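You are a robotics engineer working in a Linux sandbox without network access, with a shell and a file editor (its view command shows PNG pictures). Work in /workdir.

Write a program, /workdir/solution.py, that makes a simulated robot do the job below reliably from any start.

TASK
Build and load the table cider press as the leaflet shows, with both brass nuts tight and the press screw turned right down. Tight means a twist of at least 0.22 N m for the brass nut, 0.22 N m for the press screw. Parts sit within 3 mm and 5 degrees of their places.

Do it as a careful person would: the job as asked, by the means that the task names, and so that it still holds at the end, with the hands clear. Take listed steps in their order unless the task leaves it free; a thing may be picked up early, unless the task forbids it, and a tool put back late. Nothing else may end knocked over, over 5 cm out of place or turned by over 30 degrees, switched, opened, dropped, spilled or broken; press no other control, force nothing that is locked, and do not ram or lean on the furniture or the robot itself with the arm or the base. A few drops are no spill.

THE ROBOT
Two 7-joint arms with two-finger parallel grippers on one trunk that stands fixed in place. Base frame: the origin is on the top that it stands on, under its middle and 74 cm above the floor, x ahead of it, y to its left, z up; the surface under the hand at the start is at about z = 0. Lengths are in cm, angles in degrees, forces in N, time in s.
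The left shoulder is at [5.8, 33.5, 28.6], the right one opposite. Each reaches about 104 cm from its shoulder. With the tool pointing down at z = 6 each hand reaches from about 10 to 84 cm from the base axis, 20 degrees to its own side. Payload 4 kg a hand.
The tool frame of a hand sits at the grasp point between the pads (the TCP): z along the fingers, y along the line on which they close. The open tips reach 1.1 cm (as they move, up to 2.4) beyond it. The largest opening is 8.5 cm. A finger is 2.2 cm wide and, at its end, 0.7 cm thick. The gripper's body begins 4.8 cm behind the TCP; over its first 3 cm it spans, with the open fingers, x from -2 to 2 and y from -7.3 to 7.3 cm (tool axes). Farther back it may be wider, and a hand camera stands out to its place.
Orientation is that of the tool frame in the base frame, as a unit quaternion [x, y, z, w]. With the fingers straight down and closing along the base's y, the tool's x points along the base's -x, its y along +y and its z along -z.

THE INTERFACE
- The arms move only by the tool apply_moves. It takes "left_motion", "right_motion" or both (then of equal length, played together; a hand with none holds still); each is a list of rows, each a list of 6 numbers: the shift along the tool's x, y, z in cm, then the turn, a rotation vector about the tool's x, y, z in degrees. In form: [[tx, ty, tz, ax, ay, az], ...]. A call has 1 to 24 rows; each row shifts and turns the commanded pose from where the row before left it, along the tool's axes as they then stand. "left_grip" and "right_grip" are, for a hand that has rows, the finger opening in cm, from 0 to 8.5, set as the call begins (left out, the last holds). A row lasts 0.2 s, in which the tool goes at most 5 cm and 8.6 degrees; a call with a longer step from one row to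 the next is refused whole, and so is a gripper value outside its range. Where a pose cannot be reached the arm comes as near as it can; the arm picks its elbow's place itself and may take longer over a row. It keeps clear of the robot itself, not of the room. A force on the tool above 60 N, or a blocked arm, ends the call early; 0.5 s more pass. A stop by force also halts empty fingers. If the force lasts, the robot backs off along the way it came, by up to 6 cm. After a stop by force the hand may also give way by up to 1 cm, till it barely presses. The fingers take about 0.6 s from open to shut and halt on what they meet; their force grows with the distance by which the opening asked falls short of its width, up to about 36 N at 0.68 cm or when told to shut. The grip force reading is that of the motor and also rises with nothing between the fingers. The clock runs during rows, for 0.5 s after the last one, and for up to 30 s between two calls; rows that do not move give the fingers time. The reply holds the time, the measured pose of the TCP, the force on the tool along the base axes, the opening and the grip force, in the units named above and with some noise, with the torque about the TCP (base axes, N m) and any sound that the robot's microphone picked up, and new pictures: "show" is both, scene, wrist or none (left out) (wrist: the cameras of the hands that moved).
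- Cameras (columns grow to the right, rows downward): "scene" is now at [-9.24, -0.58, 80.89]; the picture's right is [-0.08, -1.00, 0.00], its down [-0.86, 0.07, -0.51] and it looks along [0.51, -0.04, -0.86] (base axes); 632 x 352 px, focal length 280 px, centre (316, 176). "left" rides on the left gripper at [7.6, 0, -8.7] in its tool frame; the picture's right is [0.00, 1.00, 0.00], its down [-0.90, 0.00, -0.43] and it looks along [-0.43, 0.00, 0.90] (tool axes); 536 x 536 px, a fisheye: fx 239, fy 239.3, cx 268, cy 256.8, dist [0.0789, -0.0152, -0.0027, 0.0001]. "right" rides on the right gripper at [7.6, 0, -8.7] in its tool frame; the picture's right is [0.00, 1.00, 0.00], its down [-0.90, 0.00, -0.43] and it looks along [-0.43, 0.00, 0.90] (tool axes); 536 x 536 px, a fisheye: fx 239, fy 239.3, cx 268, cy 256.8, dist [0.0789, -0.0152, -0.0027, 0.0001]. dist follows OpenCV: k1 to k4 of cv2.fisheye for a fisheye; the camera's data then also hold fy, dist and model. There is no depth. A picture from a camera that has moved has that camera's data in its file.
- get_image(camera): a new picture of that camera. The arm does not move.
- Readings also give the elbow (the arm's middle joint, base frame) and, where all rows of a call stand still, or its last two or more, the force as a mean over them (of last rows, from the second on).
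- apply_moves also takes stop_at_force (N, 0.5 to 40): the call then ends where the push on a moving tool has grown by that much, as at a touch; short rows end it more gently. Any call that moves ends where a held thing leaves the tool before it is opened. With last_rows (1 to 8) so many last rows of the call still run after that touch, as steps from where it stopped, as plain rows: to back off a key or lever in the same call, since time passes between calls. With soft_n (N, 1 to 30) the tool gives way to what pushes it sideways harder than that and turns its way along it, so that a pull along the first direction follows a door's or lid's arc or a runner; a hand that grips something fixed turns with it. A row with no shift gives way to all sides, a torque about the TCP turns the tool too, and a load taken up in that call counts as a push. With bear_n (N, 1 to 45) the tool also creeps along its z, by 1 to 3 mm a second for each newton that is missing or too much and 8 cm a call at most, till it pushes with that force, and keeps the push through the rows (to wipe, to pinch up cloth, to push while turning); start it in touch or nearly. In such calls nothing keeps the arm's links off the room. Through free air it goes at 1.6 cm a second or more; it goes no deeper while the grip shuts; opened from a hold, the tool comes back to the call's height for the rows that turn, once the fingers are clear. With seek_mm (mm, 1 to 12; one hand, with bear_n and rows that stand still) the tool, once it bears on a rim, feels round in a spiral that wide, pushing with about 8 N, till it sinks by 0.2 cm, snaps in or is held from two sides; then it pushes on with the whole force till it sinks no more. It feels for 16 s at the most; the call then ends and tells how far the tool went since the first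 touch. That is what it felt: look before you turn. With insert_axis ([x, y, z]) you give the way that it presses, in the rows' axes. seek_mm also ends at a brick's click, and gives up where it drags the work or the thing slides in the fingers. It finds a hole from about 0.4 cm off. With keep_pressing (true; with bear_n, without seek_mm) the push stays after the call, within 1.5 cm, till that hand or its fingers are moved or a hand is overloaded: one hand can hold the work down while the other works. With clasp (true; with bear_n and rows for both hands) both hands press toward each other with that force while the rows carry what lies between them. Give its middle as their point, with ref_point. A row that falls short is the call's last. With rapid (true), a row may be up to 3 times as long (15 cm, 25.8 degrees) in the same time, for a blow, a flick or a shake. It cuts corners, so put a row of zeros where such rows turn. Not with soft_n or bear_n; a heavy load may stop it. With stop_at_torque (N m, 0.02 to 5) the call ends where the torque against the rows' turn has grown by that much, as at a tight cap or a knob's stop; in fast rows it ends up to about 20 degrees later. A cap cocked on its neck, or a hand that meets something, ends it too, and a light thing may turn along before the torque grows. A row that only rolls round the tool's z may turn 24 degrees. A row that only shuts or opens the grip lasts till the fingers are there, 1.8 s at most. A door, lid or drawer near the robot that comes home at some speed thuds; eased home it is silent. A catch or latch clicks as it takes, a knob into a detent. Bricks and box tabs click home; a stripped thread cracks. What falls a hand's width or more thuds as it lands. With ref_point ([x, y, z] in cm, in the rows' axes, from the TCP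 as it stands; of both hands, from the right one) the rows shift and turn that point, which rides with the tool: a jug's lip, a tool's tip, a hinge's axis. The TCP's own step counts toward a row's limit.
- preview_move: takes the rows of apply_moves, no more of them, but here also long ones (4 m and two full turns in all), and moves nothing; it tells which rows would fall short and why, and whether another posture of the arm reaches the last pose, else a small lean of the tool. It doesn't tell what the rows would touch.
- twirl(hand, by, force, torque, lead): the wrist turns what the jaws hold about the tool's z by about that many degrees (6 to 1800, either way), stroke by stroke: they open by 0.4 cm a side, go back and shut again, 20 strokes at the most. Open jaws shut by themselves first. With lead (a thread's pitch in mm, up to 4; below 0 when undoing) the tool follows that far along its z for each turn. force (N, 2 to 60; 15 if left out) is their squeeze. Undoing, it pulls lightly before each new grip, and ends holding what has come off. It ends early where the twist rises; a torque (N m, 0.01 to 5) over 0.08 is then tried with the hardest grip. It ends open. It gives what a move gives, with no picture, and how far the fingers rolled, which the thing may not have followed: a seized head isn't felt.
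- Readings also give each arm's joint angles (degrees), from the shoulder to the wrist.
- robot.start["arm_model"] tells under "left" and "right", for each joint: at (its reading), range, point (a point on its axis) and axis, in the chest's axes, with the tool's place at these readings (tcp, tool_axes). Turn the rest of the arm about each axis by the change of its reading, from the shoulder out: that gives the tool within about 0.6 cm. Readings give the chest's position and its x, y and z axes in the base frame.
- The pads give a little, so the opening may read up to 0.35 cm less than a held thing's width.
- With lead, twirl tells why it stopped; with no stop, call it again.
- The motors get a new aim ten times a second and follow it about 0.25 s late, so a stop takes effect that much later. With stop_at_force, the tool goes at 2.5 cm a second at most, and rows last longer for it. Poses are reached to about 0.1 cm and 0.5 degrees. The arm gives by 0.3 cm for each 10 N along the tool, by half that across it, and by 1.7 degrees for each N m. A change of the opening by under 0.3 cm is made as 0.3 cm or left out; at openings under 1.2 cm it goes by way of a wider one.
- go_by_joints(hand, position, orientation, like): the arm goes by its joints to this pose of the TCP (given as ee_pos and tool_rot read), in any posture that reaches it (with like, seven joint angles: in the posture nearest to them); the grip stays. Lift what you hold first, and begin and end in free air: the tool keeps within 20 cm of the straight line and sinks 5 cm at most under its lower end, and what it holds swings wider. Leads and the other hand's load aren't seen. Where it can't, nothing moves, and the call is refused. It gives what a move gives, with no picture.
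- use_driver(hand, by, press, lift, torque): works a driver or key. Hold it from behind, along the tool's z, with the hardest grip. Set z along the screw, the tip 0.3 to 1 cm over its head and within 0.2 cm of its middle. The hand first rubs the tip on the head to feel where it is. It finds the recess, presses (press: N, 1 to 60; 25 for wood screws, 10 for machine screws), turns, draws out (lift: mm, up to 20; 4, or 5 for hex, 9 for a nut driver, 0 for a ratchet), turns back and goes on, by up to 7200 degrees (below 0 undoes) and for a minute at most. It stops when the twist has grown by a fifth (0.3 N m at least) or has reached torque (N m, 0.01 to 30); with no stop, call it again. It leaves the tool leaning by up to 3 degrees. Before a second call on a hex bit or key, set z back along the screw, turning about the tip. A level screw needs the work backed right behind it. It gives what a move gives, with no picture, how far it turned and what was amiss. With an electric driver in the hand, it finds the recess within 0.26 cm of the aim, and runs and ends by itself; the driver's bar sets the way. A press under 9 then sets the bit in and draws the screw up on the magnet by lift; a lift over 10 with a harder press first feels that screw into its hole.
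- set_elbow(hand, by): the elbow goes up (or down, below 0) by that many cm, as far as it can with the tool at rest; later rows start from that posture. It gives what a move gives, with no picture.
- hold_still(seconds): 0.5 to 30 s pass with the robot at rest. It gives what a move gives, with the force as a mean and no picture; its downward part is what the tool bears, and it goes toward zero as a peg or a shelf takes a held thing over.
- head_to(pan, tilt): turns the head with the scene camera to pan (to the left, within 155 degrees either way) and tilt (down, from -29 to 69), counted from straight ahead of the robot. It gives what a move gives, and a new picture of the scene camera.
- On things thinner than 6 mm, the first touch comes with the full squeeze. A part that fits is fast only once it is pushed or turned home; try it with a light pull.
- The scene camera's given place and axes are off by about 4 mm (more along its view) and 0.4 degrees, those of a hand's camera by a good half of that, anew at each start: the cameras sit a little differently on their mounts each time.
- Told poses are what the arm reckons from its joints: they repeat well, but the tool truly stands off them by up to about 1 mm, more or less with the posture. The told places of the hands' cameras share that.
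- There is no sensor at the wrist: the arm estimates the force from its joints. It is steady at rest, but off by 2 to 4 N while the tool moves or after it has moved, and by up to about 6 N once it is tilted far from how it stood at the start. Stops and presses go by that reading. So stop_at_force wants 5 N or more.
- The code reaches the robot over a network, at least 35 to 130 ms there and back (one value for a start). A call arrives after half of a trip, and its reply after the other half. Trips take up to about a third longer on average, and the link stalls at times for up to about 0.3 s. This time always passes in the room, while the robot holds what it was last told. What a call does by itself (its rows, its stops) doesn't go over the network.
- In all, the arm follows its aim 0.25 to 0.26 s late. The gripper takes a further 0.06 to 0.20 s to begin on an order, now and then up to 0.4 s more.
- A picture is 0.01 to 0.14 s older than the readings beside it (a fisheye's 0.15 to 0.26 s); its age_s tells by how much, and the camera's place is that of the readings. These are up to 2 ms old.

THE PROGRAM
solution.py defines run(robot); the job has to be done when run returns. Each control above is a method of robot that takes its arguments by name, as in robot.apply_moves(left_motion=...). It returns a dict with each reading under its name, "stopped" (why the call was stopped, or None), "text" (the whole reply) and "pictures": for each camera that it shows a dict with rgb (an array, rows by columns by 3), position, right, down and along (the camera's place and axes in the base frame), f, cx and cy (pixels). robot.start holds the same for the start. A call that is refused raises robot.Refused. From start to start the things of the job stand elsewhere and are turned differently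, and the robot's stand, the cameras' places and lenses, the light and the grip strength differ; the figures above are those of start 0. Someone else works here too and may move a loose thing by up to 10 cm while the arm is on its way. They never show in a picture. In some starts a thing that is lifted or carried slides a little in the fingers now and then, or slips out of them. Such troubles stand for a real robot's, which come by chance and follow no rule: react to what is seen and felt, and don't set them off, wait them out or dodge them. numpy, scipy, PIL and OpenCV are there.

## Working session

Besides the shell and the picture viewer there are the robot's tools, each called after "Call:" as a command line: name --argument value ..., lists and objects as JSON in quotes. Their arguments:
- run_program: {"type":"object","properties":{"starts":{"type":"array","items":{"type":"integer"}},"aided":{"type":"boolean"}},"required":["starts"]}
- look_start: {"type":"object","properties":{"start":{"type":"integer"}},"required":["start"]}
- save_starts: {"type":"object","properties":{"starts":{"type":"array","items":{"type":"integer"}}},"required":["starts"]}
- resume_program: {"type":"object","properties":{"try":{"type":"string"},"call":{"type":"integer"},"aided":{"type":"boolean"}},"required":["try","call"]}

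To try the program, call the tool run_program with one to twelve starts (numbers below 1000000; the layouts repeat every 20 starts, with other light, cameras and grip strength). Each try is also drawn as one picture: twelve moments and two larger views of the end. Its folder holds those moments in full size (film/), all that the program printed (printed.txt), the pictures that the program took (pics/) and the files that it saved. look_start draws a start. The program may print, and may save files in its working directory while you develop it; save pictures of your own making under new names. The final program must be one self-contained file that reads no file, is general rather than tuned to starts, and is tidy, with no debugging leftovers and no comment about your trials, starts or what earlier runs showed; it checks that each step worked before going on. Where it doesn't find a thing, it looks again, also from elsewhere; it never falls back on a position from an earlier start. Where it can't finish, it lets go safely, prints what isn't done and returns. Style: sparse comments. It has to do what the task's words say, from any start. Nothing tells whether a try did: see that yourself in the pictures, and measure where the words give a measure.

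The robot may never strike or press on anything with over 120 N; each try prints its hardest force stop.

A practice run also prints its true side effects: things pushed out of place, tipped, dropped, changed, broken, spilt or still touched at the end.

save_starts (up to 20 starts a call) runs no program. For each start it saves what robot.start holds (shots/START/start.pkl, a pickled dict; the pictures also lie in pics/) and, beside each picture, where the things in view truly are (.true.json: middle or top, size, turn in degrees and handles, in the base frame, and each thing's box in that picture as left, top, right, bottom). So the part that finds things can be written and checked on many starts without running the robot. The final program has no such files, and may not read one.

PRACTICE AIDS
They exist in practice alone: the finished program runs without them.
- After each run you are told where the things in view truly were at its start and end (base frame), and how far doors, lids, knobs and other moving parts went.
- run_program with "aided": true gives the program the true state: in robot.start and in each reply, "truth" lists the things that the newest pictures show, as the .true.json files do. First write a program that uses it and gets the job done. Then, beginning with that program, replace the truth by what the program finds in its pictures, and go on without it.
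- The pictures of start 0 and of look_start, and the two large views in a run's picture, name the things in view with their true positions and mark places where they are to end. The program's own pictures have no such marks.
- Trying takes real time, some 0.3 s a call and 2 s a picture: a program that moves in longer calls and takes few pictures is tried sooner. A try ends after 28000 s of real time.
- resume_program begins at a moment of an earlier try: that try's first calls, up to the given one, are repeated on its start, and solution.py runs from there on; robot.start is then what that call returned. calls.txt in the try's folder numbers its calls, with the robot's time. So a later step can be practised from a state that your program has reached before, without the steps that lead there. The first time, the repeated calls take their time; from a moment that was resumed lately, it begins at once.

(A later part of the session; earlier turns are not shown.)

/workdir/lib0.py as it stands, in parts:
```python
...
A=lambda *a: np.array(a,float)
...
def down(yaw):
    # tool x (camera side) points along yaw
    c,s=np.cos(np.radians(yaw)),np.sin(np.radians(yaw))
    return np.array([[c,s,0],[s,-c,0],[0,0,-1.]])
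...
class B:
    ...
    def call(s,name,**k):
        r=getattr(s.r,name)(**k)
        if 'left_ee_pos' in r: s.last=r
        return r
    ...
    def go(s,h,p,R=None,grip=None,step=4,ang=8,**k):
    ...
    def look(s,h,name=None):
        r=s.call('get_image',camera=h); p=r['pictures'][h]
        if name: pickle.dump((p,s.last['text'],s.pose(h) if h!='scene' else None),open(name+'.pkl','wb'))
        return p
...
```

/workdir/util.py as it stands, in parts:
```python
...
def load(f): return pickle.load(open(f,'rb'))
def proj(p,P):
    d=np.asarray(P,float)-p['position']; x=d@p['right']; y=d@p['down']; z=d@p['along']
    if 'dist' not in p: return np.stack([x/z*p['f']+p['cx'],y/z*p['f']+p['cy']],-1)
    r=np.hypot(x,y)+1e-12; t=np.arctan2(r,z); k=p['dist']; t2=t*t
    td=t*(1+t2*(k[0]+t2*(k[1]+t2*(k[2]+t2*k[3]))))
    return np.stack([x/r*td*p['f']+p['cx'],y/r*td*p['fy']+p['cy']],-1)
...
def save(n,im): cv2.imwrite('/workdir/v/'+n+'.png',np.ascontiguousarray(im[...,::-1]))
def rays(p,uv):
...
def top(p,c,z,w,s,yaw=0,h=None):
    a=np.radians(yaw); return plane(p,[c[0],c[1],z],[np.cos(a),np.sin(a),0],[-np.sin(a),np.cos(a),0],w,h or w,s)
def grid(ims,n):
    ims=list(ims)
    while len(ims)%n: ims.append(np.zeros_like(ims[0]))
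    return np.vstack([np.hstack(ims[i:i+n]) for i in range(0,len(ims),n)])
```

```bash
cd /workdir; cat runs/004*/printed.txt | cut -c1-420
```

```text
left go [40. 35. 35.] err [-0.02  0.06  0.01] 0.2 [-53.5, 9.0, -57.4, 93.1, 7.4, 81.9, 175.3] [-1.2, 1.1, 0.7] 8.51 1.6
right go [42.8 -8.1 28. ] err [-0.05  0.05 -0.08] 0.2 [7.5, 25.0, -40.0, 86.0, 16.3, 75.0, 131.0] [-1.0, -1.6, 1.4] 8.51 2.9
   T go 2.8
   T look 4.6
right go [42.8 -8.1 28. ] err [ 0.09 -0.1   0.07] 0.4 [-3.9, 31.9, -61.7, 85.7, 28.1, 78.9, 175.5] [1.1, 0.0, -1.5] 8.51 4.9
   T go 6.5
   T look 8.7
right go [42.8 -8.1 28. ] err [-0.11 -0.04 -0.07] 20.2 [-1.7, 69.5, -118.0, 86.0, 69.0, 117.4, 175.3] [1.5, -0.3, 0.1] 8.51 6.5
   T go 10.3
   T look 13.2
right go [42.8 -8.1 28. ] err [-0.22 -0.01 -0.04] 74.6 [-1.6, 69.5, -117.9, 86.1, 68.9, 117.5, 175.5] [2.8, -1.0, 2.0] 8.51 7.3
   T go 14.0
   T look 15.6
right go [42.8 -8.1 28. ] err [-0.33  0.02 -0.07] 129.1 [-1.6, 69.3, -117.9, 86.7, 69.1, 117.3, 175.6] [-1.0, -0.9, -0.8] 8.51 8.1
   T go 16.4
   T look 18.0
right go [42.8 -8.1 28. ] err [ 0.01  0.01 -0.08] 0.3 [-6.7, 37.3, -71.9, 85.5, 35.4, 82.8, 28.7] [0.2, 1.4, 1.6] 8.51 13.1
   T go 21.8
   T look 24.9
right go [50.8 -0.1 27. ] err [-0.07 -0.05 -0.05] 0.3 [13.3, 44.3, -52.2, 62.3, 33.4, 87.2, -12.9] [-2.0, -1.0, -0.2] 8.51 15.1
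right go [ 34.8 -16.1  27. ] err [ 0.05 -0.09  0.02] 0.4 [-10.5, 10.1, -46.5, 106.0, 7.6, 67.1, -58.4] [1.8, -0.2, -0.3] 8.51 17.5
right go [34.8 -0.1 27. ] err [-0.03  0.08  0.01] 0.7 [28.2, 22.8, -30.2, 88.3, 12.0, 72.6, -129.8] [0.5, -2.7, 1.3] 8.51 19.6
right go [ 52.8 -18.1  27. ] err [ 0.02 -0.07 -0.1 ] 0.5 [11.3, 26.9, -9.4, 78.8, 4.0, 74.4, -160.6] [-1.9, -1.5, 0.9] 8.51 22.1
right go [44.8 -6.1 14. ] err [ 0.05 -0.02 -0.02] 0.5 [39.3, 32.3, 6.9, 95.5, -4.2, 52.8, -166.3] [0.6, 0.5, 0.8] 8.51 23.7
right go [42.8 -8.1  9. ] err [ 0.01  0.05 -0.04] 0.2 [40.3, 34.2, 9.5, 104.5, -8.3, 42.1, -161.1] [1.2, -1.1, 1.5] 8.51 24.7
right go [42.8 -8.1 28. ] err [-0.11 -0.08  0.1 ] 0.4 [43.1, 19.4, 13.1, 87.9, -4.8, 72.8, -164.3] [0.2, 0.4, -1.4] 8.51 26.3
right go [ 57. -27.  28.] err [-0.03  0.03 -0.05] 0.3 [17.2, 29.6, 18.2, 72.9, -9.1, 79.0, -134.7] [-0.3, -0.9, -0.7] 8.51 28.1
right go [ 60. -25.   8.] err [ 0.04 -0.04  0.06] 0.3 [16.8, 45.4, 14.9, 83.2, -12.9, 53.0, -133.2] [2.8, -0.6, 1.8] 8.51 29.8
right go [ 60. -30.   8.] err [-0.02 -0.08 -0.04] 0.2 [3.8, 44.5, 1.7, 84.2, -1.8, 51.3, -91.4] [-0.3, 0.3, -0.8] 8.51 31.6
right go [ 60. -30.  28.] err [ 0.08  0.07 -0.09] 0.5 [11.5, 33.5, 15.7, 66.0, -8.5, 81.6, -132.4] [1.3, -0.7, 0.3] 8.51 34.2
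   T a 55.5
right jump [ 16.7 -14.1  22.4] [16.76, -14.12, 22.39] [-36.4, 15.6, -55.8, 131.3, -26.4, 62.0, -47.3] 40.0 None
   T jump 59.3
{'stopped': None, 'text': 'right hand would fall short: row 1 (row 1: joint 4 at its end (1 is at the shoulder); short by 8.3 cm and 20.0 degrees; no clear posture reaches the last pose from here; it does with the tool turned by [-15.0, -3.0, 0.0] degrees about the base axes)', 'right hand would fall short': 'row 1 (row 1: joint 4 at its end (1 is at the shoulder); short by 8.3 cm and 20.0 degrees; no clear posture r
   T prev 62.3
refused it found no way there; nothing moved
right jump [ 50. -35.  36.] [50.0, -35.03, 36.02] [29.7, 21.1, 49.6, 77.0, -16.1, 89.1, -141.8] 45.7 None
left go [42.8 -8.1 28. ] err [ 0.05  0.08 -0.07] 0.2 [26.6, 42.2, -47.8, 61.8, 30.0, 87.4, 112.4] [-1.1, 0.3, 1.1] 8.51 48.6
left go [42.8 -8.1 28. ] err [-0.04 -0.03  0.07] 0.2 [31.3, 39.0, -35.2, 61.9, 21.1, 84.9, 62.9] [-0.6, 2.4, 0.2] 8.51 50.6
left go [42.8 -8.1 28. ] err [ 0.04  0.05 -0.02] 0.2 [37.0, 36.7, -22.3, 62.3, 13.1, 83.3, 13.1] [-1.0, 0.8, 0.9] 8.51 52.6
left go [42.8 -8.1 28. ] err [ 0.    0.01 -0.04] 0.3 [42.4, 35.4, -11.2, 62.8, 6.6, 82.4, -37.2] [-1.4, 0.5, 1.1] 8.51 54.7
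left go [42.8 -8.1 28. ] err [-0.02  0.    0.08] 0.2 [48.8, 34.6, 1.4, 63.1, -0.7, 82.2, -87.4] [-1.5, -1.1, 0.9] 8.51 56.7
left go [42.8 -8.1 28. ] err [ 0.03  0.   -0.06] 0.4 [55.1, 35.0, 14.0, 63.1, -8.1, 82.9, -137.9] [-1.9, 0.2, 1.2] 8.51 58.7
left jump [35. 15. 28.] [34.98, 15.02, 28.01] [-27.6, 34.1, -92.5, 103.2, 34.5, 80.4, 108.0] 71.9 None
(8.8, 23.4) 0 left hand would fall short: row 1 (row 1: joint 4 at its end (1 is at the shoulder); short by 9.4 cm and 51.0 degrees; no clear posture reaches the last pose from here)
(8.8, 23.4) 90 left hand would fall short: row 1 (row 1: the arm would meet the robot's body; short by 9.4 cm and 26.0 degrees; no clear posture reaches the last pose from here; it does with the tool turned by [21.0, 21.0, 0.0] degrees about the base axes)
(8.8, 23.4) 180 left hand would fall short: row 1 (row 1: joint 4 at its end (1 is at the shoulder); short by 9.2 cm and 0.0 degrees; no clear posture reaches the last pose from here)
(8.8, 23.4) 270 left hand would fall short: row 1 (row 1: joint 4 at its end (1 is at the shoulder); short by 9.2 cm and 24.0 degrees; no clear posture reaches the last pose from here; it does with the tool turned by [21.0, 21.0, 0.0] degrees about the base axes)
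(4.6, 14.6) 0 left hand would fall short: row 1 (row 1: joint 4 at its end (1 is at the shoulder); short by 4.2 cm and 21.0 degrees; no clear posture reaches the last pose from here; it does with the tool turned by [15.0, 0.0, 0.0] degrees about the base axes)
(4.6, 14.6) 90 left hand would fall short: row 1 (row 1: joint 4 at its end (1 is at the shoulder); short by 3.3 cm and 8.0 degrees; no clear posture reaches the last pose from here; it does with the tool turned by [11.0, 11.0, 0.0] degrees about the base axes)
(4.6, 14.6) 180 left hand would fall short: row 1 (row 1: joint 4 at its end (1 is at the shoulder); short by 3.4 cm and 0.0 degrees; no clear posture reaches the last pose from here; it does with the tool turned by [11.0, 11.0, 0.0] degrees about the base axes)
(4.6, 14.6) 270 left hand would fall short: row 1 (row 1: joint 4 at its end (1 is at the shoulder); short by 4.2 cm and 10.0 degrees; no clear posture reaches the last pose from here; it does with the tool turned by [0.0, -15.0, 0.0] degrees about the base axes)
(5.9, 17.3) 0 left hand would fall short: row 1 (row 1: joint 4 at its end (1 is at the shoulder); short by 6.7 cm and 35.0 degrees; no clear posture reaches the last pose from here; it does with the tool turned by [15.0, 0.0, 0.0] degrees about the base axes)
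(5.9, 17.3) 90 left hand would fall short: row 1 (row 1: joint 4 at its end (1 is at the shoulder); short by 6.9 cm and 18.0 degrees; no clear posture reaches the last pose from here; it does with the tool turned by [11.0, 11.0, 0.0] degrees about the base axes)
(5.9, 17.3) 180 left hand would fall short: row 1 (row 1: joint 4 at its end (1 is at the shoulder); short by 6.8 cm and 0.0 degrees; no clear posture reaches the last pose from here; it does with the tool turned by [11.0, 11.0, 0.0] degrees about the base axes)
(5.9, 17.3) 270 left hand would fall short: row 1 (row 1: joint 4 at its end (1 is at the shoulder); short by 6.8 cm and 17.0 degrees; no clear posture reaches the last pose from here; it does with the tool turned by [11.0, 11.0, 0.0] degrees about the base axes)
(13.9, 37.8) 0 left hand would fall short: row 1 (row 1: joint 4 at its end (1 is at the shoulder); short by 11.5 cm and 57.0 degrees; no clear posture reaches the last pose from here; it does with the tool turned by [-30.0, 0.0, 0.0] degrees about the base axes)
(13.9, 37.8) 90 left hand would fall short: row 1 (row 1: joint 4 at its end (1 is at the shoulder); short by 11.7 cm and 30.0 degrees; no clear posture reaches the last pose from here)
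(13.9, 37.8) 180 left hand would fall short: row 1 (row 1: the arm would meet the robot's body; short by 13.5 cm and 0.0 degrees; no clear posture reaches the last pose from here; it does with the tool turned by [-30.0, 0.0, 0.0] degrees about the base axes)
(13.9, 37.8) 270 left hand would fall short: row 1 (row 1: joint 4 at its end (1 is at the shoulder); short by 11.5 cm and 29.0 degrees; no clear posture reaches the last pose from here)
(20.4, 33.6) 0 left hand would fall short: row 1 (row 1: joint 4 at its end (1 is at the shoulder); short by 5.4 cm and 32.0 degrees; no clear posture reaches the last pose from here; it does with the tool turned by [-11.0, 11.0, 0.0] degrees about the base axes)
(20.4, 33.6) 90 left hand would fall short: row 1 (row 1: joint 4, 7 at its end (1 is at the shoulder); short by 5.5 cm and 16.0 degrees; no clear posture reaches the last pose from here; it does with the tool turned by [0.0, 15.0, 0.0] degrees about the base axes)
(20.4, 33.6) 180 left hand would fall short: row 1 (row 1: joint 4 at its end (1 is at the shoulder); short by 5.6 cm and 0.0 degrees; no clear posture reaches the last pose from here; it does with the tool turned by [-11.0, 11.0, 0.0] degrees about the base axes)
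(20.4, 33.6) 270 left hand would fall short: row 1 (row 1: joint 4 at its end (1 is at the shoulder); short by 5.5 cm and 16.0 degrees; no clear posture reaches the last pose from here; it does with the tool turned by [-11.0, 11.0, 0.0] degrees about the base axes)
(12, 2) 0 every row is in reach
(12, 2) 90 every row is in reach
(12, 2) 180 every row is in reach
(12, 2) 270 every row is in reach
(10.4, 8.8) 0 every row is in reach
(10.4, 8.8) 90 every row is in reach
(10.4, 8.8) 180 every row is in reach
(10.4, 8.8) 270 every row is in reach
   T end 111.6
```

```bash
cd /workdir; cat > ba.py <<'E'
from util import *
from scipy.spatial.transform import Rotation as Rot
from scipy.optimize import least_squares
def adj(p,x):
    M=np.stack([p['right'],p['down'],p['along']],1); U,_,V=np.linalg.svd(M); M=U@V
    N=M@Rot.from_rotvec(np.radians(x[3:6])).as_matrix()
    q=dict(p); q.update(position=p['position']+M@x[:3],right=N[:,0],down=N[:,1],along=N[:,2]); return q
def tracks(ps,c,w,zs,s=10):
    out=[]
    for z in zs:
        ims=[cv2.cvtColor(top(p,c,z,w,s),cv2.COLOR_RGB2GRAY).astype('f4') for p in ps]
        ims=[cv2.GaussianBlur(i,(0,0),1)-cv2.GaussianBlur(i,(0,0),6) for i in ims]
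        W=lambda x,y:np.array([c[0]+(x+.5)/s-w/2,c[1]+w/2-(y+.5)/s,z])
        ok=lambda p,X:(lambda u:np.hypot(u[0]-268,u[1]-257)<240 and 8<u[1]<285)(proj(p,X))
        n=int(w*s);h=14;m=8
        for y in range(30,n-30,20):
            for x in range(30,n-30,20):
                X=W(x,y); vis=[i for i,p in enumerate(ps) if ok(p,X)]
                if len(vis)<3: continue
                r=min(vis,key=lambda i:np.linalg.norm(ps[i]['position']-X))
                t=ims[r][y-h:y+h+1,x-h:x+h+1]; tr=[(r,proj(ps[r],X))]
                for i in vis:
                    if i==r: continue
                    S=cv2.matchTemplate(ims[i][y-h-m:y+h+m+1,x-h-m:x+h+m+1],t,cv2.TM_CCOEFF_NORMED)
                    a,b=np.unravel_index(S.argmax(),S.shape)
                    if S.max()<.85 or not(0<a<2*m and 0<b<2*m): continue
                    H=np.array([[S[a,b+1]+S[a,b-1]-2*S[a,b],(S[a+1,b+1]+S[a-1,b-1]-S[a+1,b-1]-S[a-1,b+1])/4],[0,S[a+1,b]+S[a-1,b]-2*S[a,b]]]);H[1,0]=H[0,1]
                    if np.linalg.eigvalsh(-H)[0]<.02: continue
                    d=-np.linalg.solve(H,[(S[a,b+1]-S[a,b-1])/2,(S[a+1,b]-S[a-1,b])/2])
                    tr.append((i,proj(ps[i],W(x+b-m+d[0],y+a-m+d[1]))))
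                if len(tr)>=3: out.append((z,tr))
    return out
def solve(ps,T):
    def res(x,det=False):
        qs=[adj(p,x) for p in ps]; o=[];Z=[]
        I=np.array([i for z,t in T for i,u in t]); U=np.array([u for z,t in T for i,u in t]); K=np.array([k for k,(z,t) in enumerate(T) for _ in t])
        D=np.zeros((len(I),3));O=D.copy()
        for i,q in enumerate(qs): D[I==i]=rays(q,U[I==i]); O[I==i]=q['position']
        Q=np.eye(3)-D[:,:,None]*D[:,None,:]; M=np.zeros((len(T),3,3));b=np.zeros((len(T),3))
        np.add.at(M,K,Q);np.add.at(b,K,(Q@O[...,None])[...,0]); X=np.linalg.solve(M,b[...,None])[...,0]
        e=(Q@(X[K]-O)[...,None])[...,0]/np.linalg.norm(X[K]-O,axis=1)[:,None]*239
        if det: return e,X,I
        return np.r_[e.ravel(),x[:3]/.3,x[3:]/.3]
    r=least_squares(res,np.zeros(6),loss='soft_l1',f_scale=.3); e,X,I=res(r.x,True)
    print(r.x.round(3),'sd',np.sqrt(np.diag(np.linalg.inv(r.jac.T@r.jac))).round(3)*.3,len(T),np.median(np.linalg.norm(e,axis=1)).round(2))
    return r.x,X
if __name__=='__main__':
    L=lambda n: load(f'runs/004_start0/{n}.pkl')[0]
    cal={}
    for h,idx in (('r',[0,1,2,5,6,7,8,9,10,11,12,13]),('l',range(6))):
        ps=[L(f'{h}{i}') for i in idx]
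        T=tracks(ps,(43,-8),70,[0,1.2,2.8,4]); x,X=solve(ps,T); cal[h]=x
        print(np.histogram(X[:,2],np.arange(-.55,5,.1))[0])
    pickle.dump(cal,open('cal0.pkl','wb'))
E
time python3 ba.py
```

```text
[-0.123 -0.146  0.528  0.015 -0.016  0.136] sd [0.0081 0.1425 0.3045 0.0144 0.0123 0.0162] 305 0.43
[15  5  1  3  1  2  4  3  6  6  8  5  5  7  4  5  1  2  0  0  1  1  0  1
  0  1  0  0  0  6  9  8 10  5 12  7  5  3  6 24 21  3  3  1  1  2  0  0
  0  0  0  3  0  0  0]
[-0.122 -0.056  0.008  0.191  0.103  0.105] sd [0.0258 0.111  0.09   0.0327 0.0732 0.1515] 376 0.49
[ 2  5  6  4  3  1  1  1  2  0  0  0  0  1  3  1  2  2  6  4 10 12 28 20
 13 20  5  5  4  9  8 32 17  8  4  0  0  0  0  0  0  0  0  0  0  0  0  0
  0  0  0  0  0  0  0]
real	0m11.774s
user	0m11.522s
sys	0m0.969s
```

```bash
cd /workdir; python3 - <<'E'
from ba import *
L=lambda n: load(f'runs/004_start0/{n}.pkl')[0]
up=lambda n,k=1.7:cv2.resize(L(n)['rgb'][:400],None,fx=k,fy=k,interpolation=cv2.INTER_CUBIC)
save('m0',grid([up('r11'),up('r12'),up('mast0'),up('r9')],2))
E
```

```text
(no output)
```

View /workdir/v/m0.png

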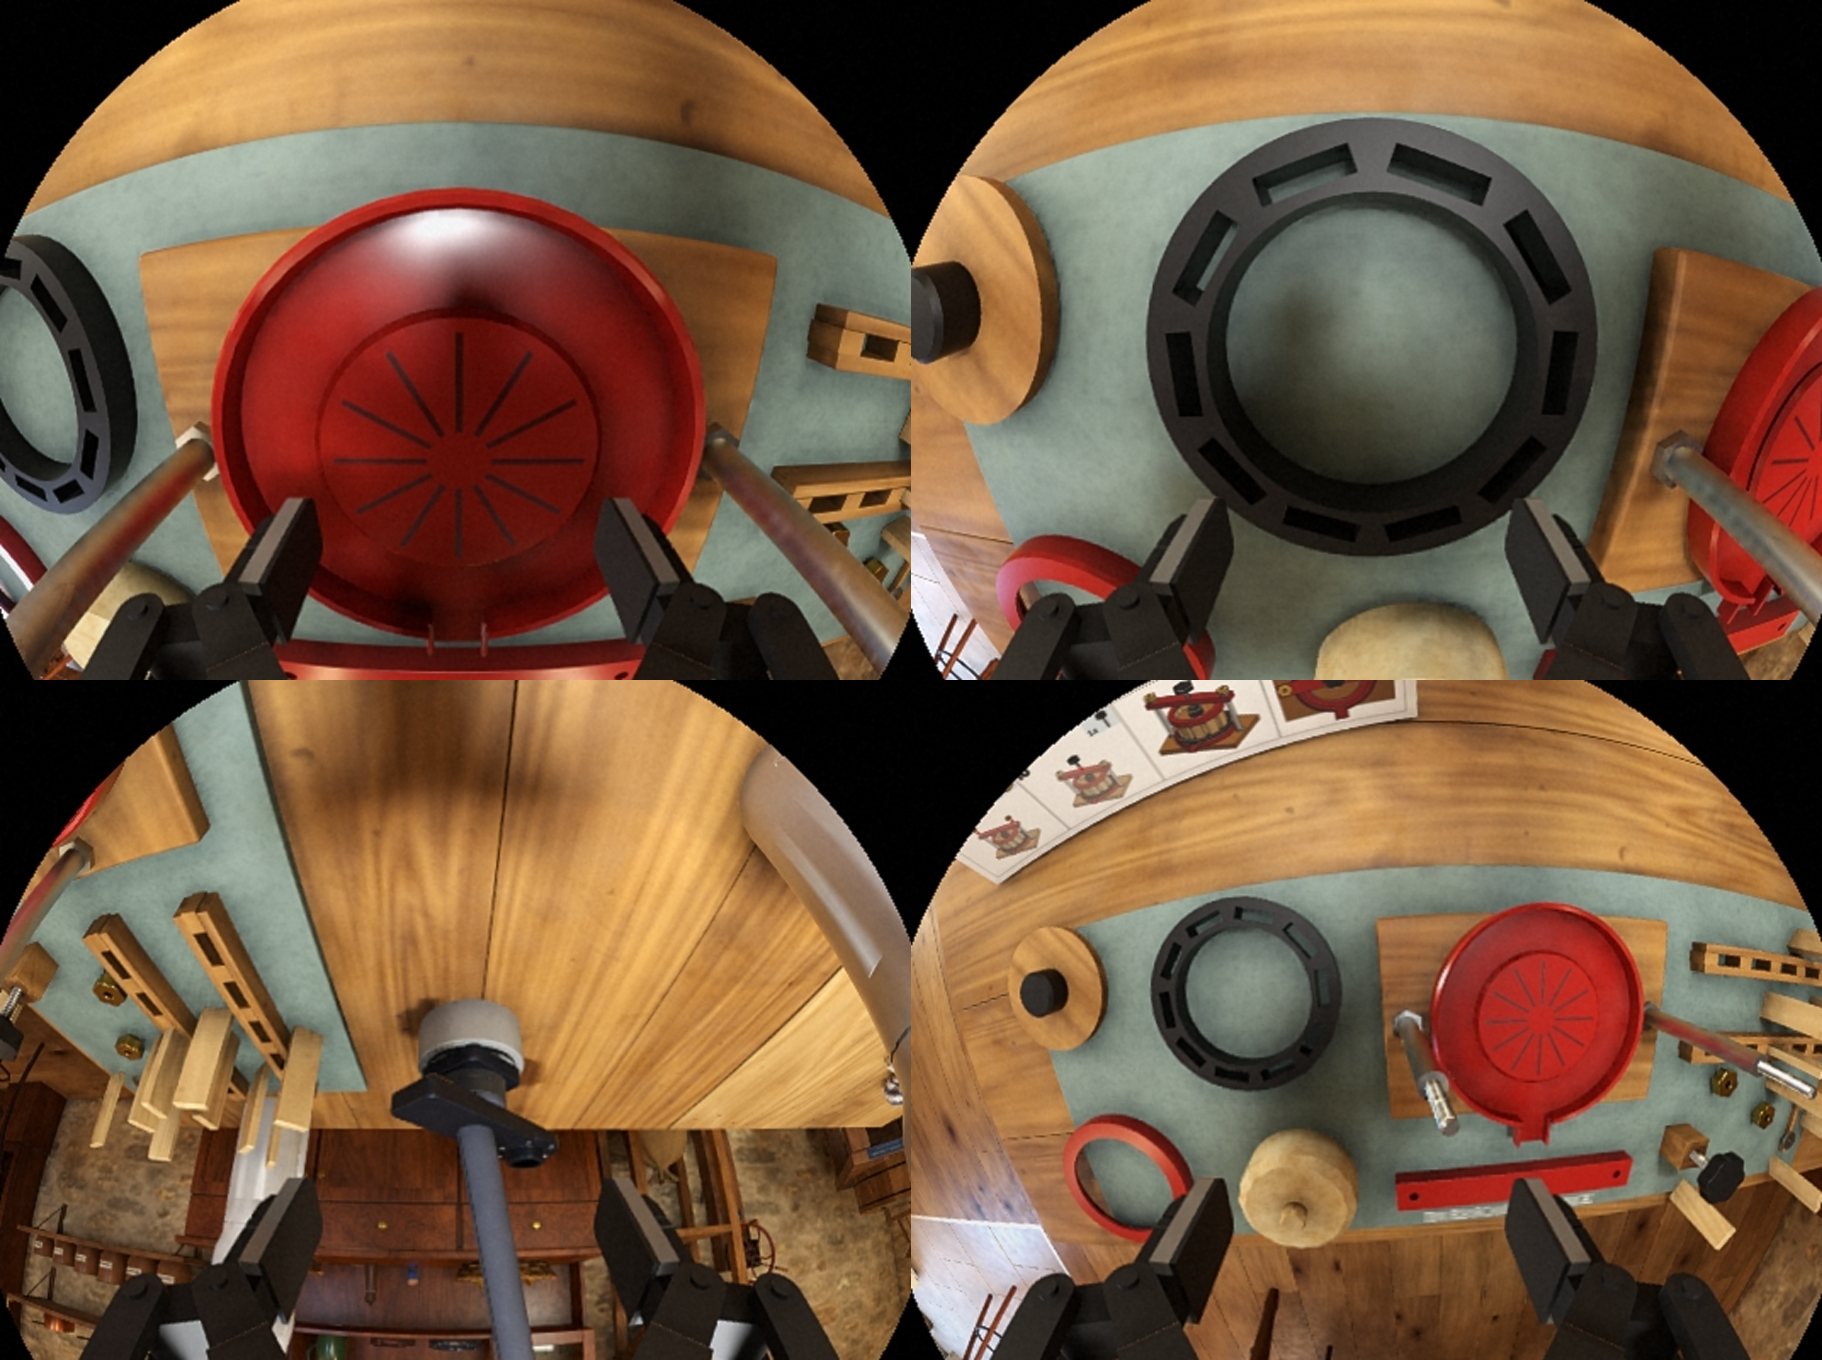

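```bash
cd /workdir; cat > meas.py <<'E'
from ba import *
from scipy.ndimage import map_coordinates
def samp(p,uv):
    if 'f32' not in p: p['f32']=cv2.GaussianBlur(p['rgb'].astype('f4'),(0,0),.6)
    s=uv.shape[:-1]; u=uv.reshape(s[0],-1,2).astype('f4')
    return cv2.remap(p['f32'],u[...,0],u[...,1],cv2.INTER_CUBIC).reshape(*s,3)
def search(p,uv,n,R):
    s=np.arange(-R-1,R+1.01,.5); t=n[:,::-1]*[1,-1]
    I=sum(samp(p,uv[:,None]+s[None,:,None]*n[:,None]+k*t[:,None]) for k in(-1,0,1))/3
    I=np.sqrt(np.maximum(I,0)+8)
    g=np.linalg.norm(I[:,2:]-I[:,:-2],axis=-1); s=s[1:-1]
    pk=(g[:,1:-1]>=g[:,2:])&(g[:,1:-1]>g[:,:-2]); sc=np.where(pk,g[:,1:-1]*np.exp(-.5*(s[1:-1]/R)**2),0); j=sc.argmax(1)+1; i=np.arange(len(j))
    a,b,c=g[i,j-1],g[i,j],g[i,j+1]
    return s[j]+.25*(a-c)/np.minimum(a-2*b+c,-1e-6),np.where(sc.max(1)>0,b,0)
def circ(c,r,z,n=72):
    a=(np.arange(n)+.5)*2*np.pi/n
    return np.stack([c[0]+r*np.cos(a),c[1]+r*np.sin(a),z+0*a],1),np.stack([-np.sin(a),np.cos(a),0*a],1)
def line(a,b,n=6,m=.15):
    a,b=np.array(a,float),np.array(b,float); t=np.linspace(m,1-m,n)[:,None]; return a+t*(b-a),np.tile((b-a)/np.linalg.norm(b-a),(n,1))
def rect(c,yaw,w,h,z,n=(5,5)):
    R=Rot.from_euler('z',yaw,degrees=True).as_matrix(); k=[np.array([c[0],c[1],z])+R@[sx*w/2,sy*h/2,0] for sx,sy in((1,1),(-1,1),(-1,-1),(1,-1))]
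    return cat([line(k[i],k[(i+1)%4],n[i%2],.2) for i in range(4)])
def cat(l): return np.vstack([a for a,b in l]),np.vstack([b for a,b in l])
def fit(model,x0,ps,cam=None,Rs=(4,3,2,1.5,1.5),free=True,gmin=.25,ymax=290):
    names=list(x0); x=np.r_[[x0[k] for k in names],np.zeros(6) if cam is None else cam]
    for p in ps: samp(p,np.zeros((1,1,2)))
    def allp(x):
        o=[]
        for p in ps:
            q=adj(p,x[-6:]); P,T=model(dict(zip(names,x)),q); o.append((proj(q,P),proj(q,P+.01*T)))
        return o
    for R in Rs:
        obs=[]
        for p,(uv,u2) in zip(ps,allp(x)):
            t=u2-uv; t/=np.linalg.norm(t,axis=1)[:,None]; n=t[:,::-1]*[1,-1]; d,g=search(p,uv,n,R)
            ok=(g>gmin)&(np.hypot(uv[:,0]-268,uv[:,1]-257)<255)&(uv[:,1]>5)&(uv[:,1]<ymax)
            obs.append((uv+d[:,None]*n,n,ok*np.minimum(g,1)**.5))
        x00=x.copy()
        def res(x): return np.concatenate([(((uv-o)*n).sum(1)*w)[w>0] for (uv,_),(o,n,w) in zip(allp(x),obs)]+[x[-6:]/.3 if free else (x[-6:]-cam)*1e3,(x-x00)*.3])
        r=least_squares(res,x,loss='cauchy',f_scale=.15*R,max_nfev=12); x=r.x
    sd=np.sqrt(np.diag(np.linalg.inv(r.jac.T@r.jac)))*.3
    print({k:(round(float(v),3),round(float(s),3)) for k,v,s in zip(names,x,sd)},'cam',x[-6:].round(3),'med',np.median(abs(r.fun)).round(3),len(r.fun))
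    return dict(zip(names,x)),x[-6:]
def draw(p,P,k=3,col=(0,255,0),im=None):
    if im is None: im=cv2.resize(p['rgb'],None,fx=k,fy=k,interpolation=cv2.INTER_CUBIC)
    for u in proj(p,P): cv2.circle(im,(int(round((u[0]+.5)*k-.5)),int(round((u[1]+.5)*k-.5))),1,col,-1)
    return im
E
cat > m1.py <<'E'
from meas import *
L=lambda n: load(f'runs/004_start0/{n}.pkl')[0]
ps=[L(f'r{i}') for i in [0,1,2,5,6,7,8,9,10,11,12,13]]
def ring(d,q):
    c=np.array([d['rx'],d['ry']]); l=[circ(c,d['ro'],3.4),circ(c,d['ri'],3.4)]
    for k in range(10):
        a=d['ryaw']+36*k; l.append(rect(c+d['rs']*np.array([np.cos(np.radians(a)),np.sin(np.radians(a))]),a,d['sw'],d['sl'],3.4,(2,5)))
    return cat(l)
def base(d,q):
    c=np.array([d['x'],d['y']]); return cat([circ(c,d['to'],d['tz']),circ(c,d['ti'],d['tz']),circ(c,d['br'],d['bz']),rect(c,d['yaw'],d['L'],d['W'],d['z'],(12,12))])
x0=dict(rx=57.3,ry=-27.6,ro=7.65,ri=5.4,rs=6.55,sw=1.15,sl=3.25,ryaw=135)
d,cam=fit(ring,x0,ps)
x0=dict(d,x=42.8,y=-8.1,yaw=135,to=9.5,ti=9.1,tz=4.6,br=5.2,bz=4,L=25.6,W=17,z=2.8)
m=lambda d,q:cat([ring(d,q),base(d,q)])
d,cam=fit(m,x0,ps,cam,Rs=(8,6,4,3,2,1.5,1.5))
pickle.dump((d,cam),open('d.pkl','wb'))
save('m0',grid([draw(adj(p,cam),m(d,p)[0],2)[:760] for p in (ps[9],ps[10],ps[7],ps[3])],2))
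E
time python3 m1.py
```

```text
{'rx': (57.321, 0.008), 'ry': (-27.621, 0.007), 'ro': (8.024, 0.004), 'ri': (5.71, 0.004), 'rs': (6.639, 0.003), 'sw': (0.909, 0.006), 'sl': (3.048, 0.011), 'ryaw': (135.197, 0.053)} cam [ 0.021  0.05   0.112  0.063 -0.297 -0.109] med 0.356 1847
{'rx': (57.259, 0.005), 'ry': (-27.567, 0.005), 'ro': (8.031, 0.004), 'ri': (5.719, 0.004), 'rs': (6.644, 0.004), 'sw': (0.929, 0.006), 'sl': (3.001, 0.012), 'ryaw': (135.098, 0.055), 'x': (42.772, 0.003), 'y': (-8.075, 0.003), 'yaw': (135.251, 0.077), 'to': (8.819, 0.005), 'ti': (8.819, 0.005), 'tz': (4.959, 0.012), 'br': (5.332, 0.004), 'bz': (3.732, 0.016), 'L': (25.417, 0.018), 'W': (17.008, 0.018), 'z': (3.004, 0.015)} cam [ 0.087  0.005  0.093 -0.059 -0.269 -0.1  ] med 0.336 4079
real	0m40.946s
user	0m54.009s
sys	0m0.080s
```

View /workdir/v/m0.png

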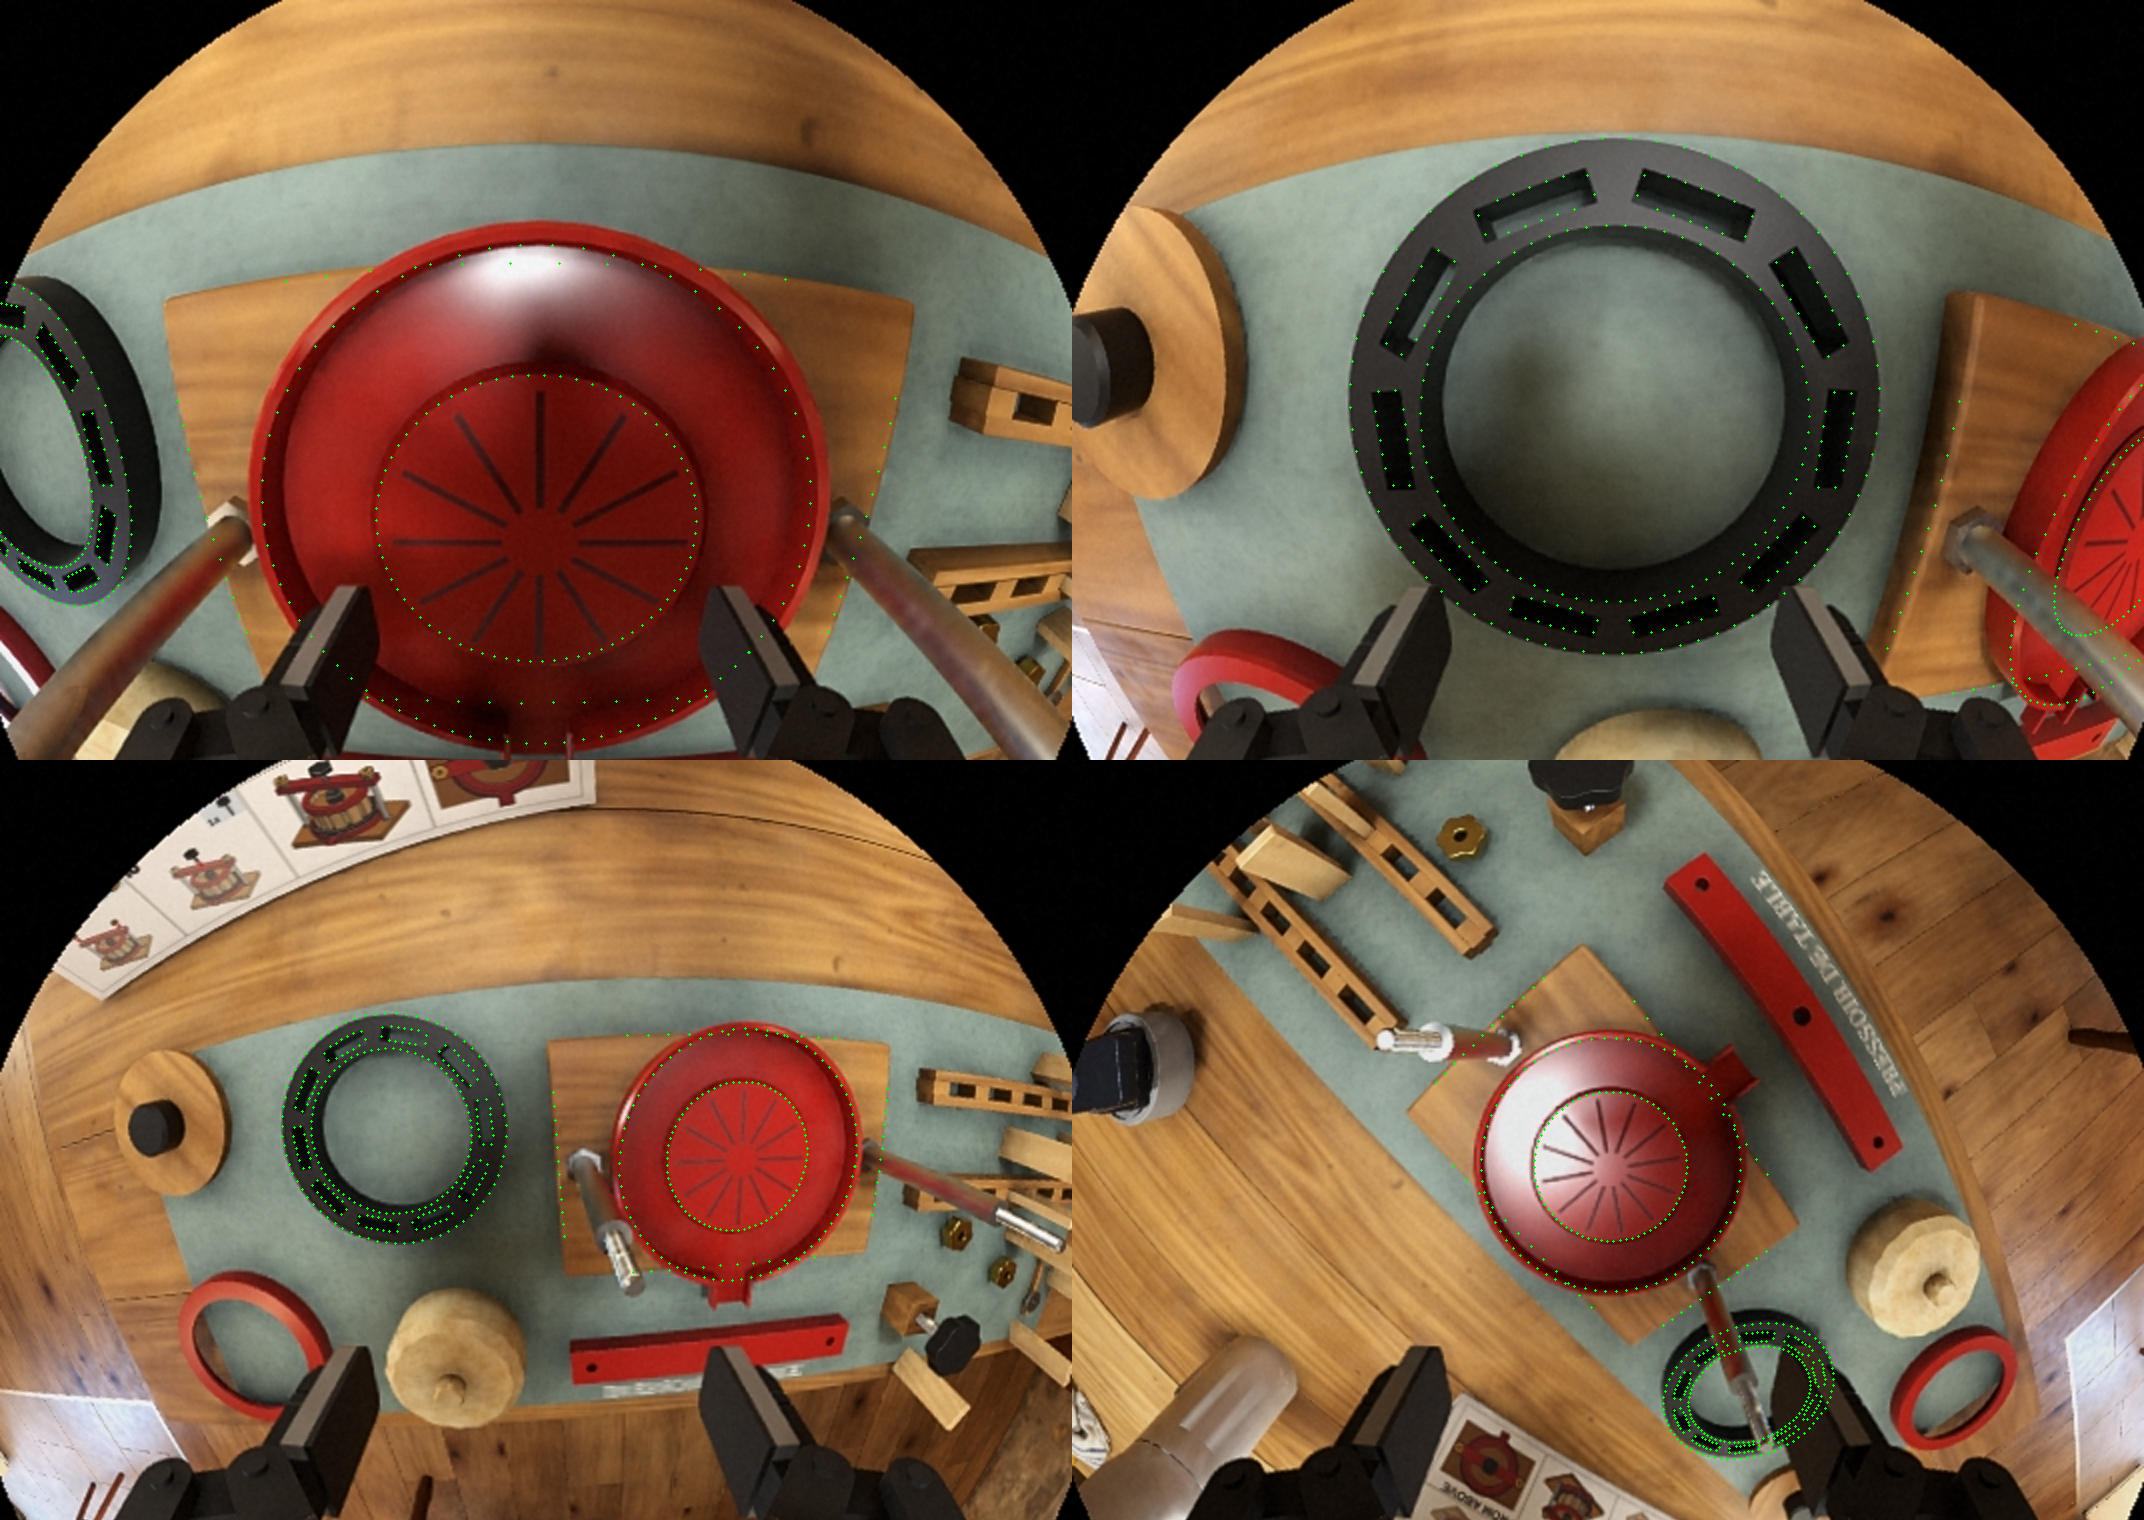

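```bash
cd /workdir; cat >> lib0.py <<'E'
def tip(w): return 1.07+np.sqrt(5.714**2-(w/2-.492)**2)-4.304
def H(a): return A(np.cos(np.radians(a)),np.sin(np.radians(a)),0)
Z=A(0,0,1)
def st(b,h,m=''):
    r=b.last; print(m,r[h+'_ee_pos'],r[h+'_tool_rot'],'F',r[h+'_ft_force'],'T',r[h+'_ft_torque'],'o',r[h+'_opening'],r[h+'_finger_force'],r['stopped'],[l for l in r['text'].split('\n') if not l.startswith(('left','right','chest','head','time'))])
def still(b,h,n=1,grip=None,**k):
    kw={h+'_motion':[[0]*6]*n}
    if grip is not None: kw[h+'_grip']=grip
    return b.call('apply_moves',**kw,**k)
E
cat > x3.py <<'E'
def run(robot):
    b=B(robot); C=A(42.78,-8.08,0); h='right'
    b.go('left',[40,35,35])
    g=A(57.28,-27.58,0)+6.87*H(225)
    b.go(h,g+26*Z,down(135),grip=4)
    b.go(h,g+10*Z,down(135)); st(b,h,'arr')
    still(b,h); st(b,h,'zero'); still(b,h,3); st(b,h,'zero')
    for i in range(4): b.call('apply_moves',right_motion=[[.03,0,0,0,0,0]]); st(b,h,'+x.03')
    for i in range(4): b.call('apply_moves',right_motion=[[-.03,0,0,0,0,0]]); st(b,h,'-x.03')
    for i in range(3): b.go(h,g+10*Z,down(135))
    b.go(h,g+(3.4-1.1+tip(2.3))*Z,down(135),step=1.5); b.look(h,'g0')
    still(b,h,1,0); st(b,h,'grip'); b.look(h,'g1')
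    b.go(h,g+28*Z,down(135)); still(b,h,3); st(b,h,'lift'); b.look(h,'g2')
    t=C+6.87*H(225)
    b.go(h,t+28*Z,down(135))
    b.go(h,t+10*Z,down(135)); b.go(h,t+10*Z,down(135)); b.look(h,'g3')
    b.go(h,t+6*Z,down(135),step=.25,stop_at_force=6); st(b,h,'down'); b.look(h,'g4')
    still(b,h,1,3.2); st(b,h,'open');b.look(h,'g5')
    b.go(h,t+14*Z,down(135)); b.look(h,'g6')
    b.go(h,C+12*Z,down(225),grip=8.5); b.look(h,'g7')
    still(b,h,1,0); b.look(h,'g8')
    b.go(h,C+7*Z)
    b.go(h,C+4*Z,step=.2,stop_at_force=6); st(b,h,'boss')
    b.go(h,C+28*Z)
    b.go(h,A(25,-15,28));b.go(h,A(25,-15,4))
    b.go(h,A(25,-15,1),step=.2,stop_at_force=6); st(b,h,'table')
    b.go(h,A(25,-15,28))
    b.go(h,A(50,-35,34),down(180))
E
cat lib0.py x3.py > solution.py
```

```text
(no output)
```

Call:
run_program --starts '[0]'

```text
start 0: the program ran to its end; ended at 50 s after 45 calls; force stops 0; side effects: none; picture: runs/005_start0/film.png
truly, at the start (base frame, cm): slotted foot ring middle [57.3, -27.6, 2.3], turned 135.0 degrees; press stave middle [20.4, 33.6, 6.2], turned -55.0 degrees; press stave middle [8.8, 23.4, 6.2], turned 12.0 degrees; press stave middle [23.3, 16.3, 6.2], turned -135.0 degrees; press stave middle [13.1, 19.7, 6.2], turned 0.0 degrees; press stave middle [18.7, 15.3, 6.2], turned -129.0 degrees; press stave middle [42.3, 23.6, 6.2], turned -75.0 degrees; press stave middle [28.7, 35.9, 6.2], turned 158.0 degrees; press stave middle [23.9, 22.1, 6.2], turned -118.0 degrees; press stave middle [20.7, 12.4, 6.2], turned 124.0 degrees; press stave middle [12.4, 9.8, 6.2], turned -86.0 degrees; top hoop middle [82.3, -27.8, 2.2], turned -129.0 degrees; apple pulp bag middle [68.5, -13.3, 5.2], turned 135.0 degrees; pressing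 plate middle [68.0, -43.7, 3.2], turned 86.0 degrees; cross beam middle [54.8, 3.9, 2.2], turned 135.0 degrees; washer middle [25.1, 33.6, 2.2], turned 135.0 degrees
truly, at the end (base frame, cm): slotted foot ring middle [42.8, -8.1, 4.7], turned 135.0 degrees; press stave middle [20.4, 33.6, 6.2], turned -55.0 degrees; press stave middle [8.8, 23.4, 6.2], turned 12.0 degrees; press stave middle [23.3, 16.3, 6.2], turned -135.0 degrees; press stave middle [13.1, 19.7, 6.2], turned 0.0 degrees; press stave middle [18.7, 15.3, 6.2], turned -129.0 degrees; press stave middle [42.3, 23.6, 6.2], turned -75.0 degrees; press stave middle [28.7, 35.9, 6.2], turned 158.0 degrees; press stave middle [23.9, 22.1, 6.2], turned -118.0 degrees; press stave middle [20.7, 12.4, 6.2], turned 124.0 degrees; press stave middle [12.4, 9.8, 6.2], turned -86.0 degrees; top hoop middle [82.3, -27.8, 2.2], turned -129.0 degrees; apple pulp bag middle [68.5, -13.3, 5.2], turned 135.0 degrees; pressing plate middle [68.0, -43.7, 3.2], turned 86.0 degrees; cross beam middle [54.8, 3.9, 2.2], turned 135.0 degrees; washer middle [25.1, 33.6, 2.2], turned 135.0 degrees
7 0.0 None []
right go [ 37.92 -12.94  14.  ] err [-0.06  0.01 -0.01] 0.1 [9.6, 25.4, -30.2, 113.2, 17.6, 45.7, 85.3] [2.2, -0.4, 0.0] 3.17 30.1
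right go [42.78 -8.08 12.  ] err [ 0.09 -0.02 -0.11] 0.1 [2.0, 42.3, -51.2, 101.3, 39.2, 56.1, 156.1] [0.4, -0.8, 0.0] 8.51 33.1
right go [42.78 -8.08  7.  ] err [-0.05  0.   -0.02] 0.1 [5.0, 46.1, -46.1, 104.0, 43.2, 49.5, 152.7] [-0.3, -0.5, 0.3] 0.0 35.9
STOP stopped in row 6 (right hand): the force on the tool changed by as much as was asked; the commanded pose now lies on the row's line, as far along as the tool got
right go [42.78 -8.08  4.  ] err [-0.03  0.05  2.49] 0.2 [5.4, 46.4, -45.5, 104.3, 43.7, 48.6, 152.4] [0.0, -0.4, 0.7] 0.0 37.6
boss [42.75, -8.03, 6.49] [-0.384, 0.924, -0.001, 0.0] F [0.0, -0.4, 0.7] T [0.1, 0.05, 0.13] o 0.0 25.7 stopped in row 6 (right hand): the force on the tool changed by as much as was asked; the commanded pose now lies on the row's line, as far along as the tool got ["stopped in row 6 (right hand): the force on the tool changed by as much as was asked; the commanded pose now lies on the row's line, as far along as the tool got"]
right go [42.78 -8.08 28.  ] err [-0.06 -0.01 -0.04] 0.2 [-2.6, 31.1, -59.6, 85.9, 27.1, 78.4, 166.3] [0.7, -0.3, 0.0] 0.0 39.4
right go [ 25. -15.  28.] err [0.   0.03 0.02] 0.5 [-46.6, 15.5, -104.4, 114.2, 16.3, 70.8, 161.1] [-0.9, 1.1, 1.1] 0.0 41.1
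right go [ 25. -15.   4.] err [0.01 0.05 0.11] 0.3 [11.7, 36.5, -43.7, 138.6, 62.4, 28.0, 116.2] [0.2, 0.1, -1.2] 0.0 43.1
STOP stopped in row 11 (right hand): the force on the tool changed by as much as was asked; the commanded pose now lies on the row's line, as far along as the tool got
right go [ 25. -15.   1.] err [-0.02  0.06  1.42] 0.2 [15.7, 38.5, -38.4, 139.5, 69.9, 24.7, 109.3] [-1.0, -0.9, 1.5] 0.0 45.8
table [24.98, -14.94, 2.42] [-0.383, 0.924, -0.004, -0.001] F [-1.0, -0.9, 1.5] T [0.14, -0.15, 0.03] o 0.0 27.0 stopped in row 11 (right hand): the force on the tool changed by as much as was asked; the commanded pose now lies on the row's line, as far along as the tool got ["stopped in row 11 (right hand): the force on the tool changed by as much as was asked; the commanded pose now lies on the row's line, as far along as the tool got"]
right go [ 25. -15.  28.] err [-0.02 -0.08 -0.11] 0.2 [-41.1, 21.5, -105.4, 114.5, 21.9, 72.9, 153.0] [-0.3, -0.5, -0.8] 0.0 47.8
right go [ 50. -35.  34.] err [ 0.09 -0.01 -0.01] 0.3 [-43.3, 35.4, -75.7, 77.1, 34.1, 92.6, 152.4] [0.1, 2.0, 0.7] 0.0 50.1
```

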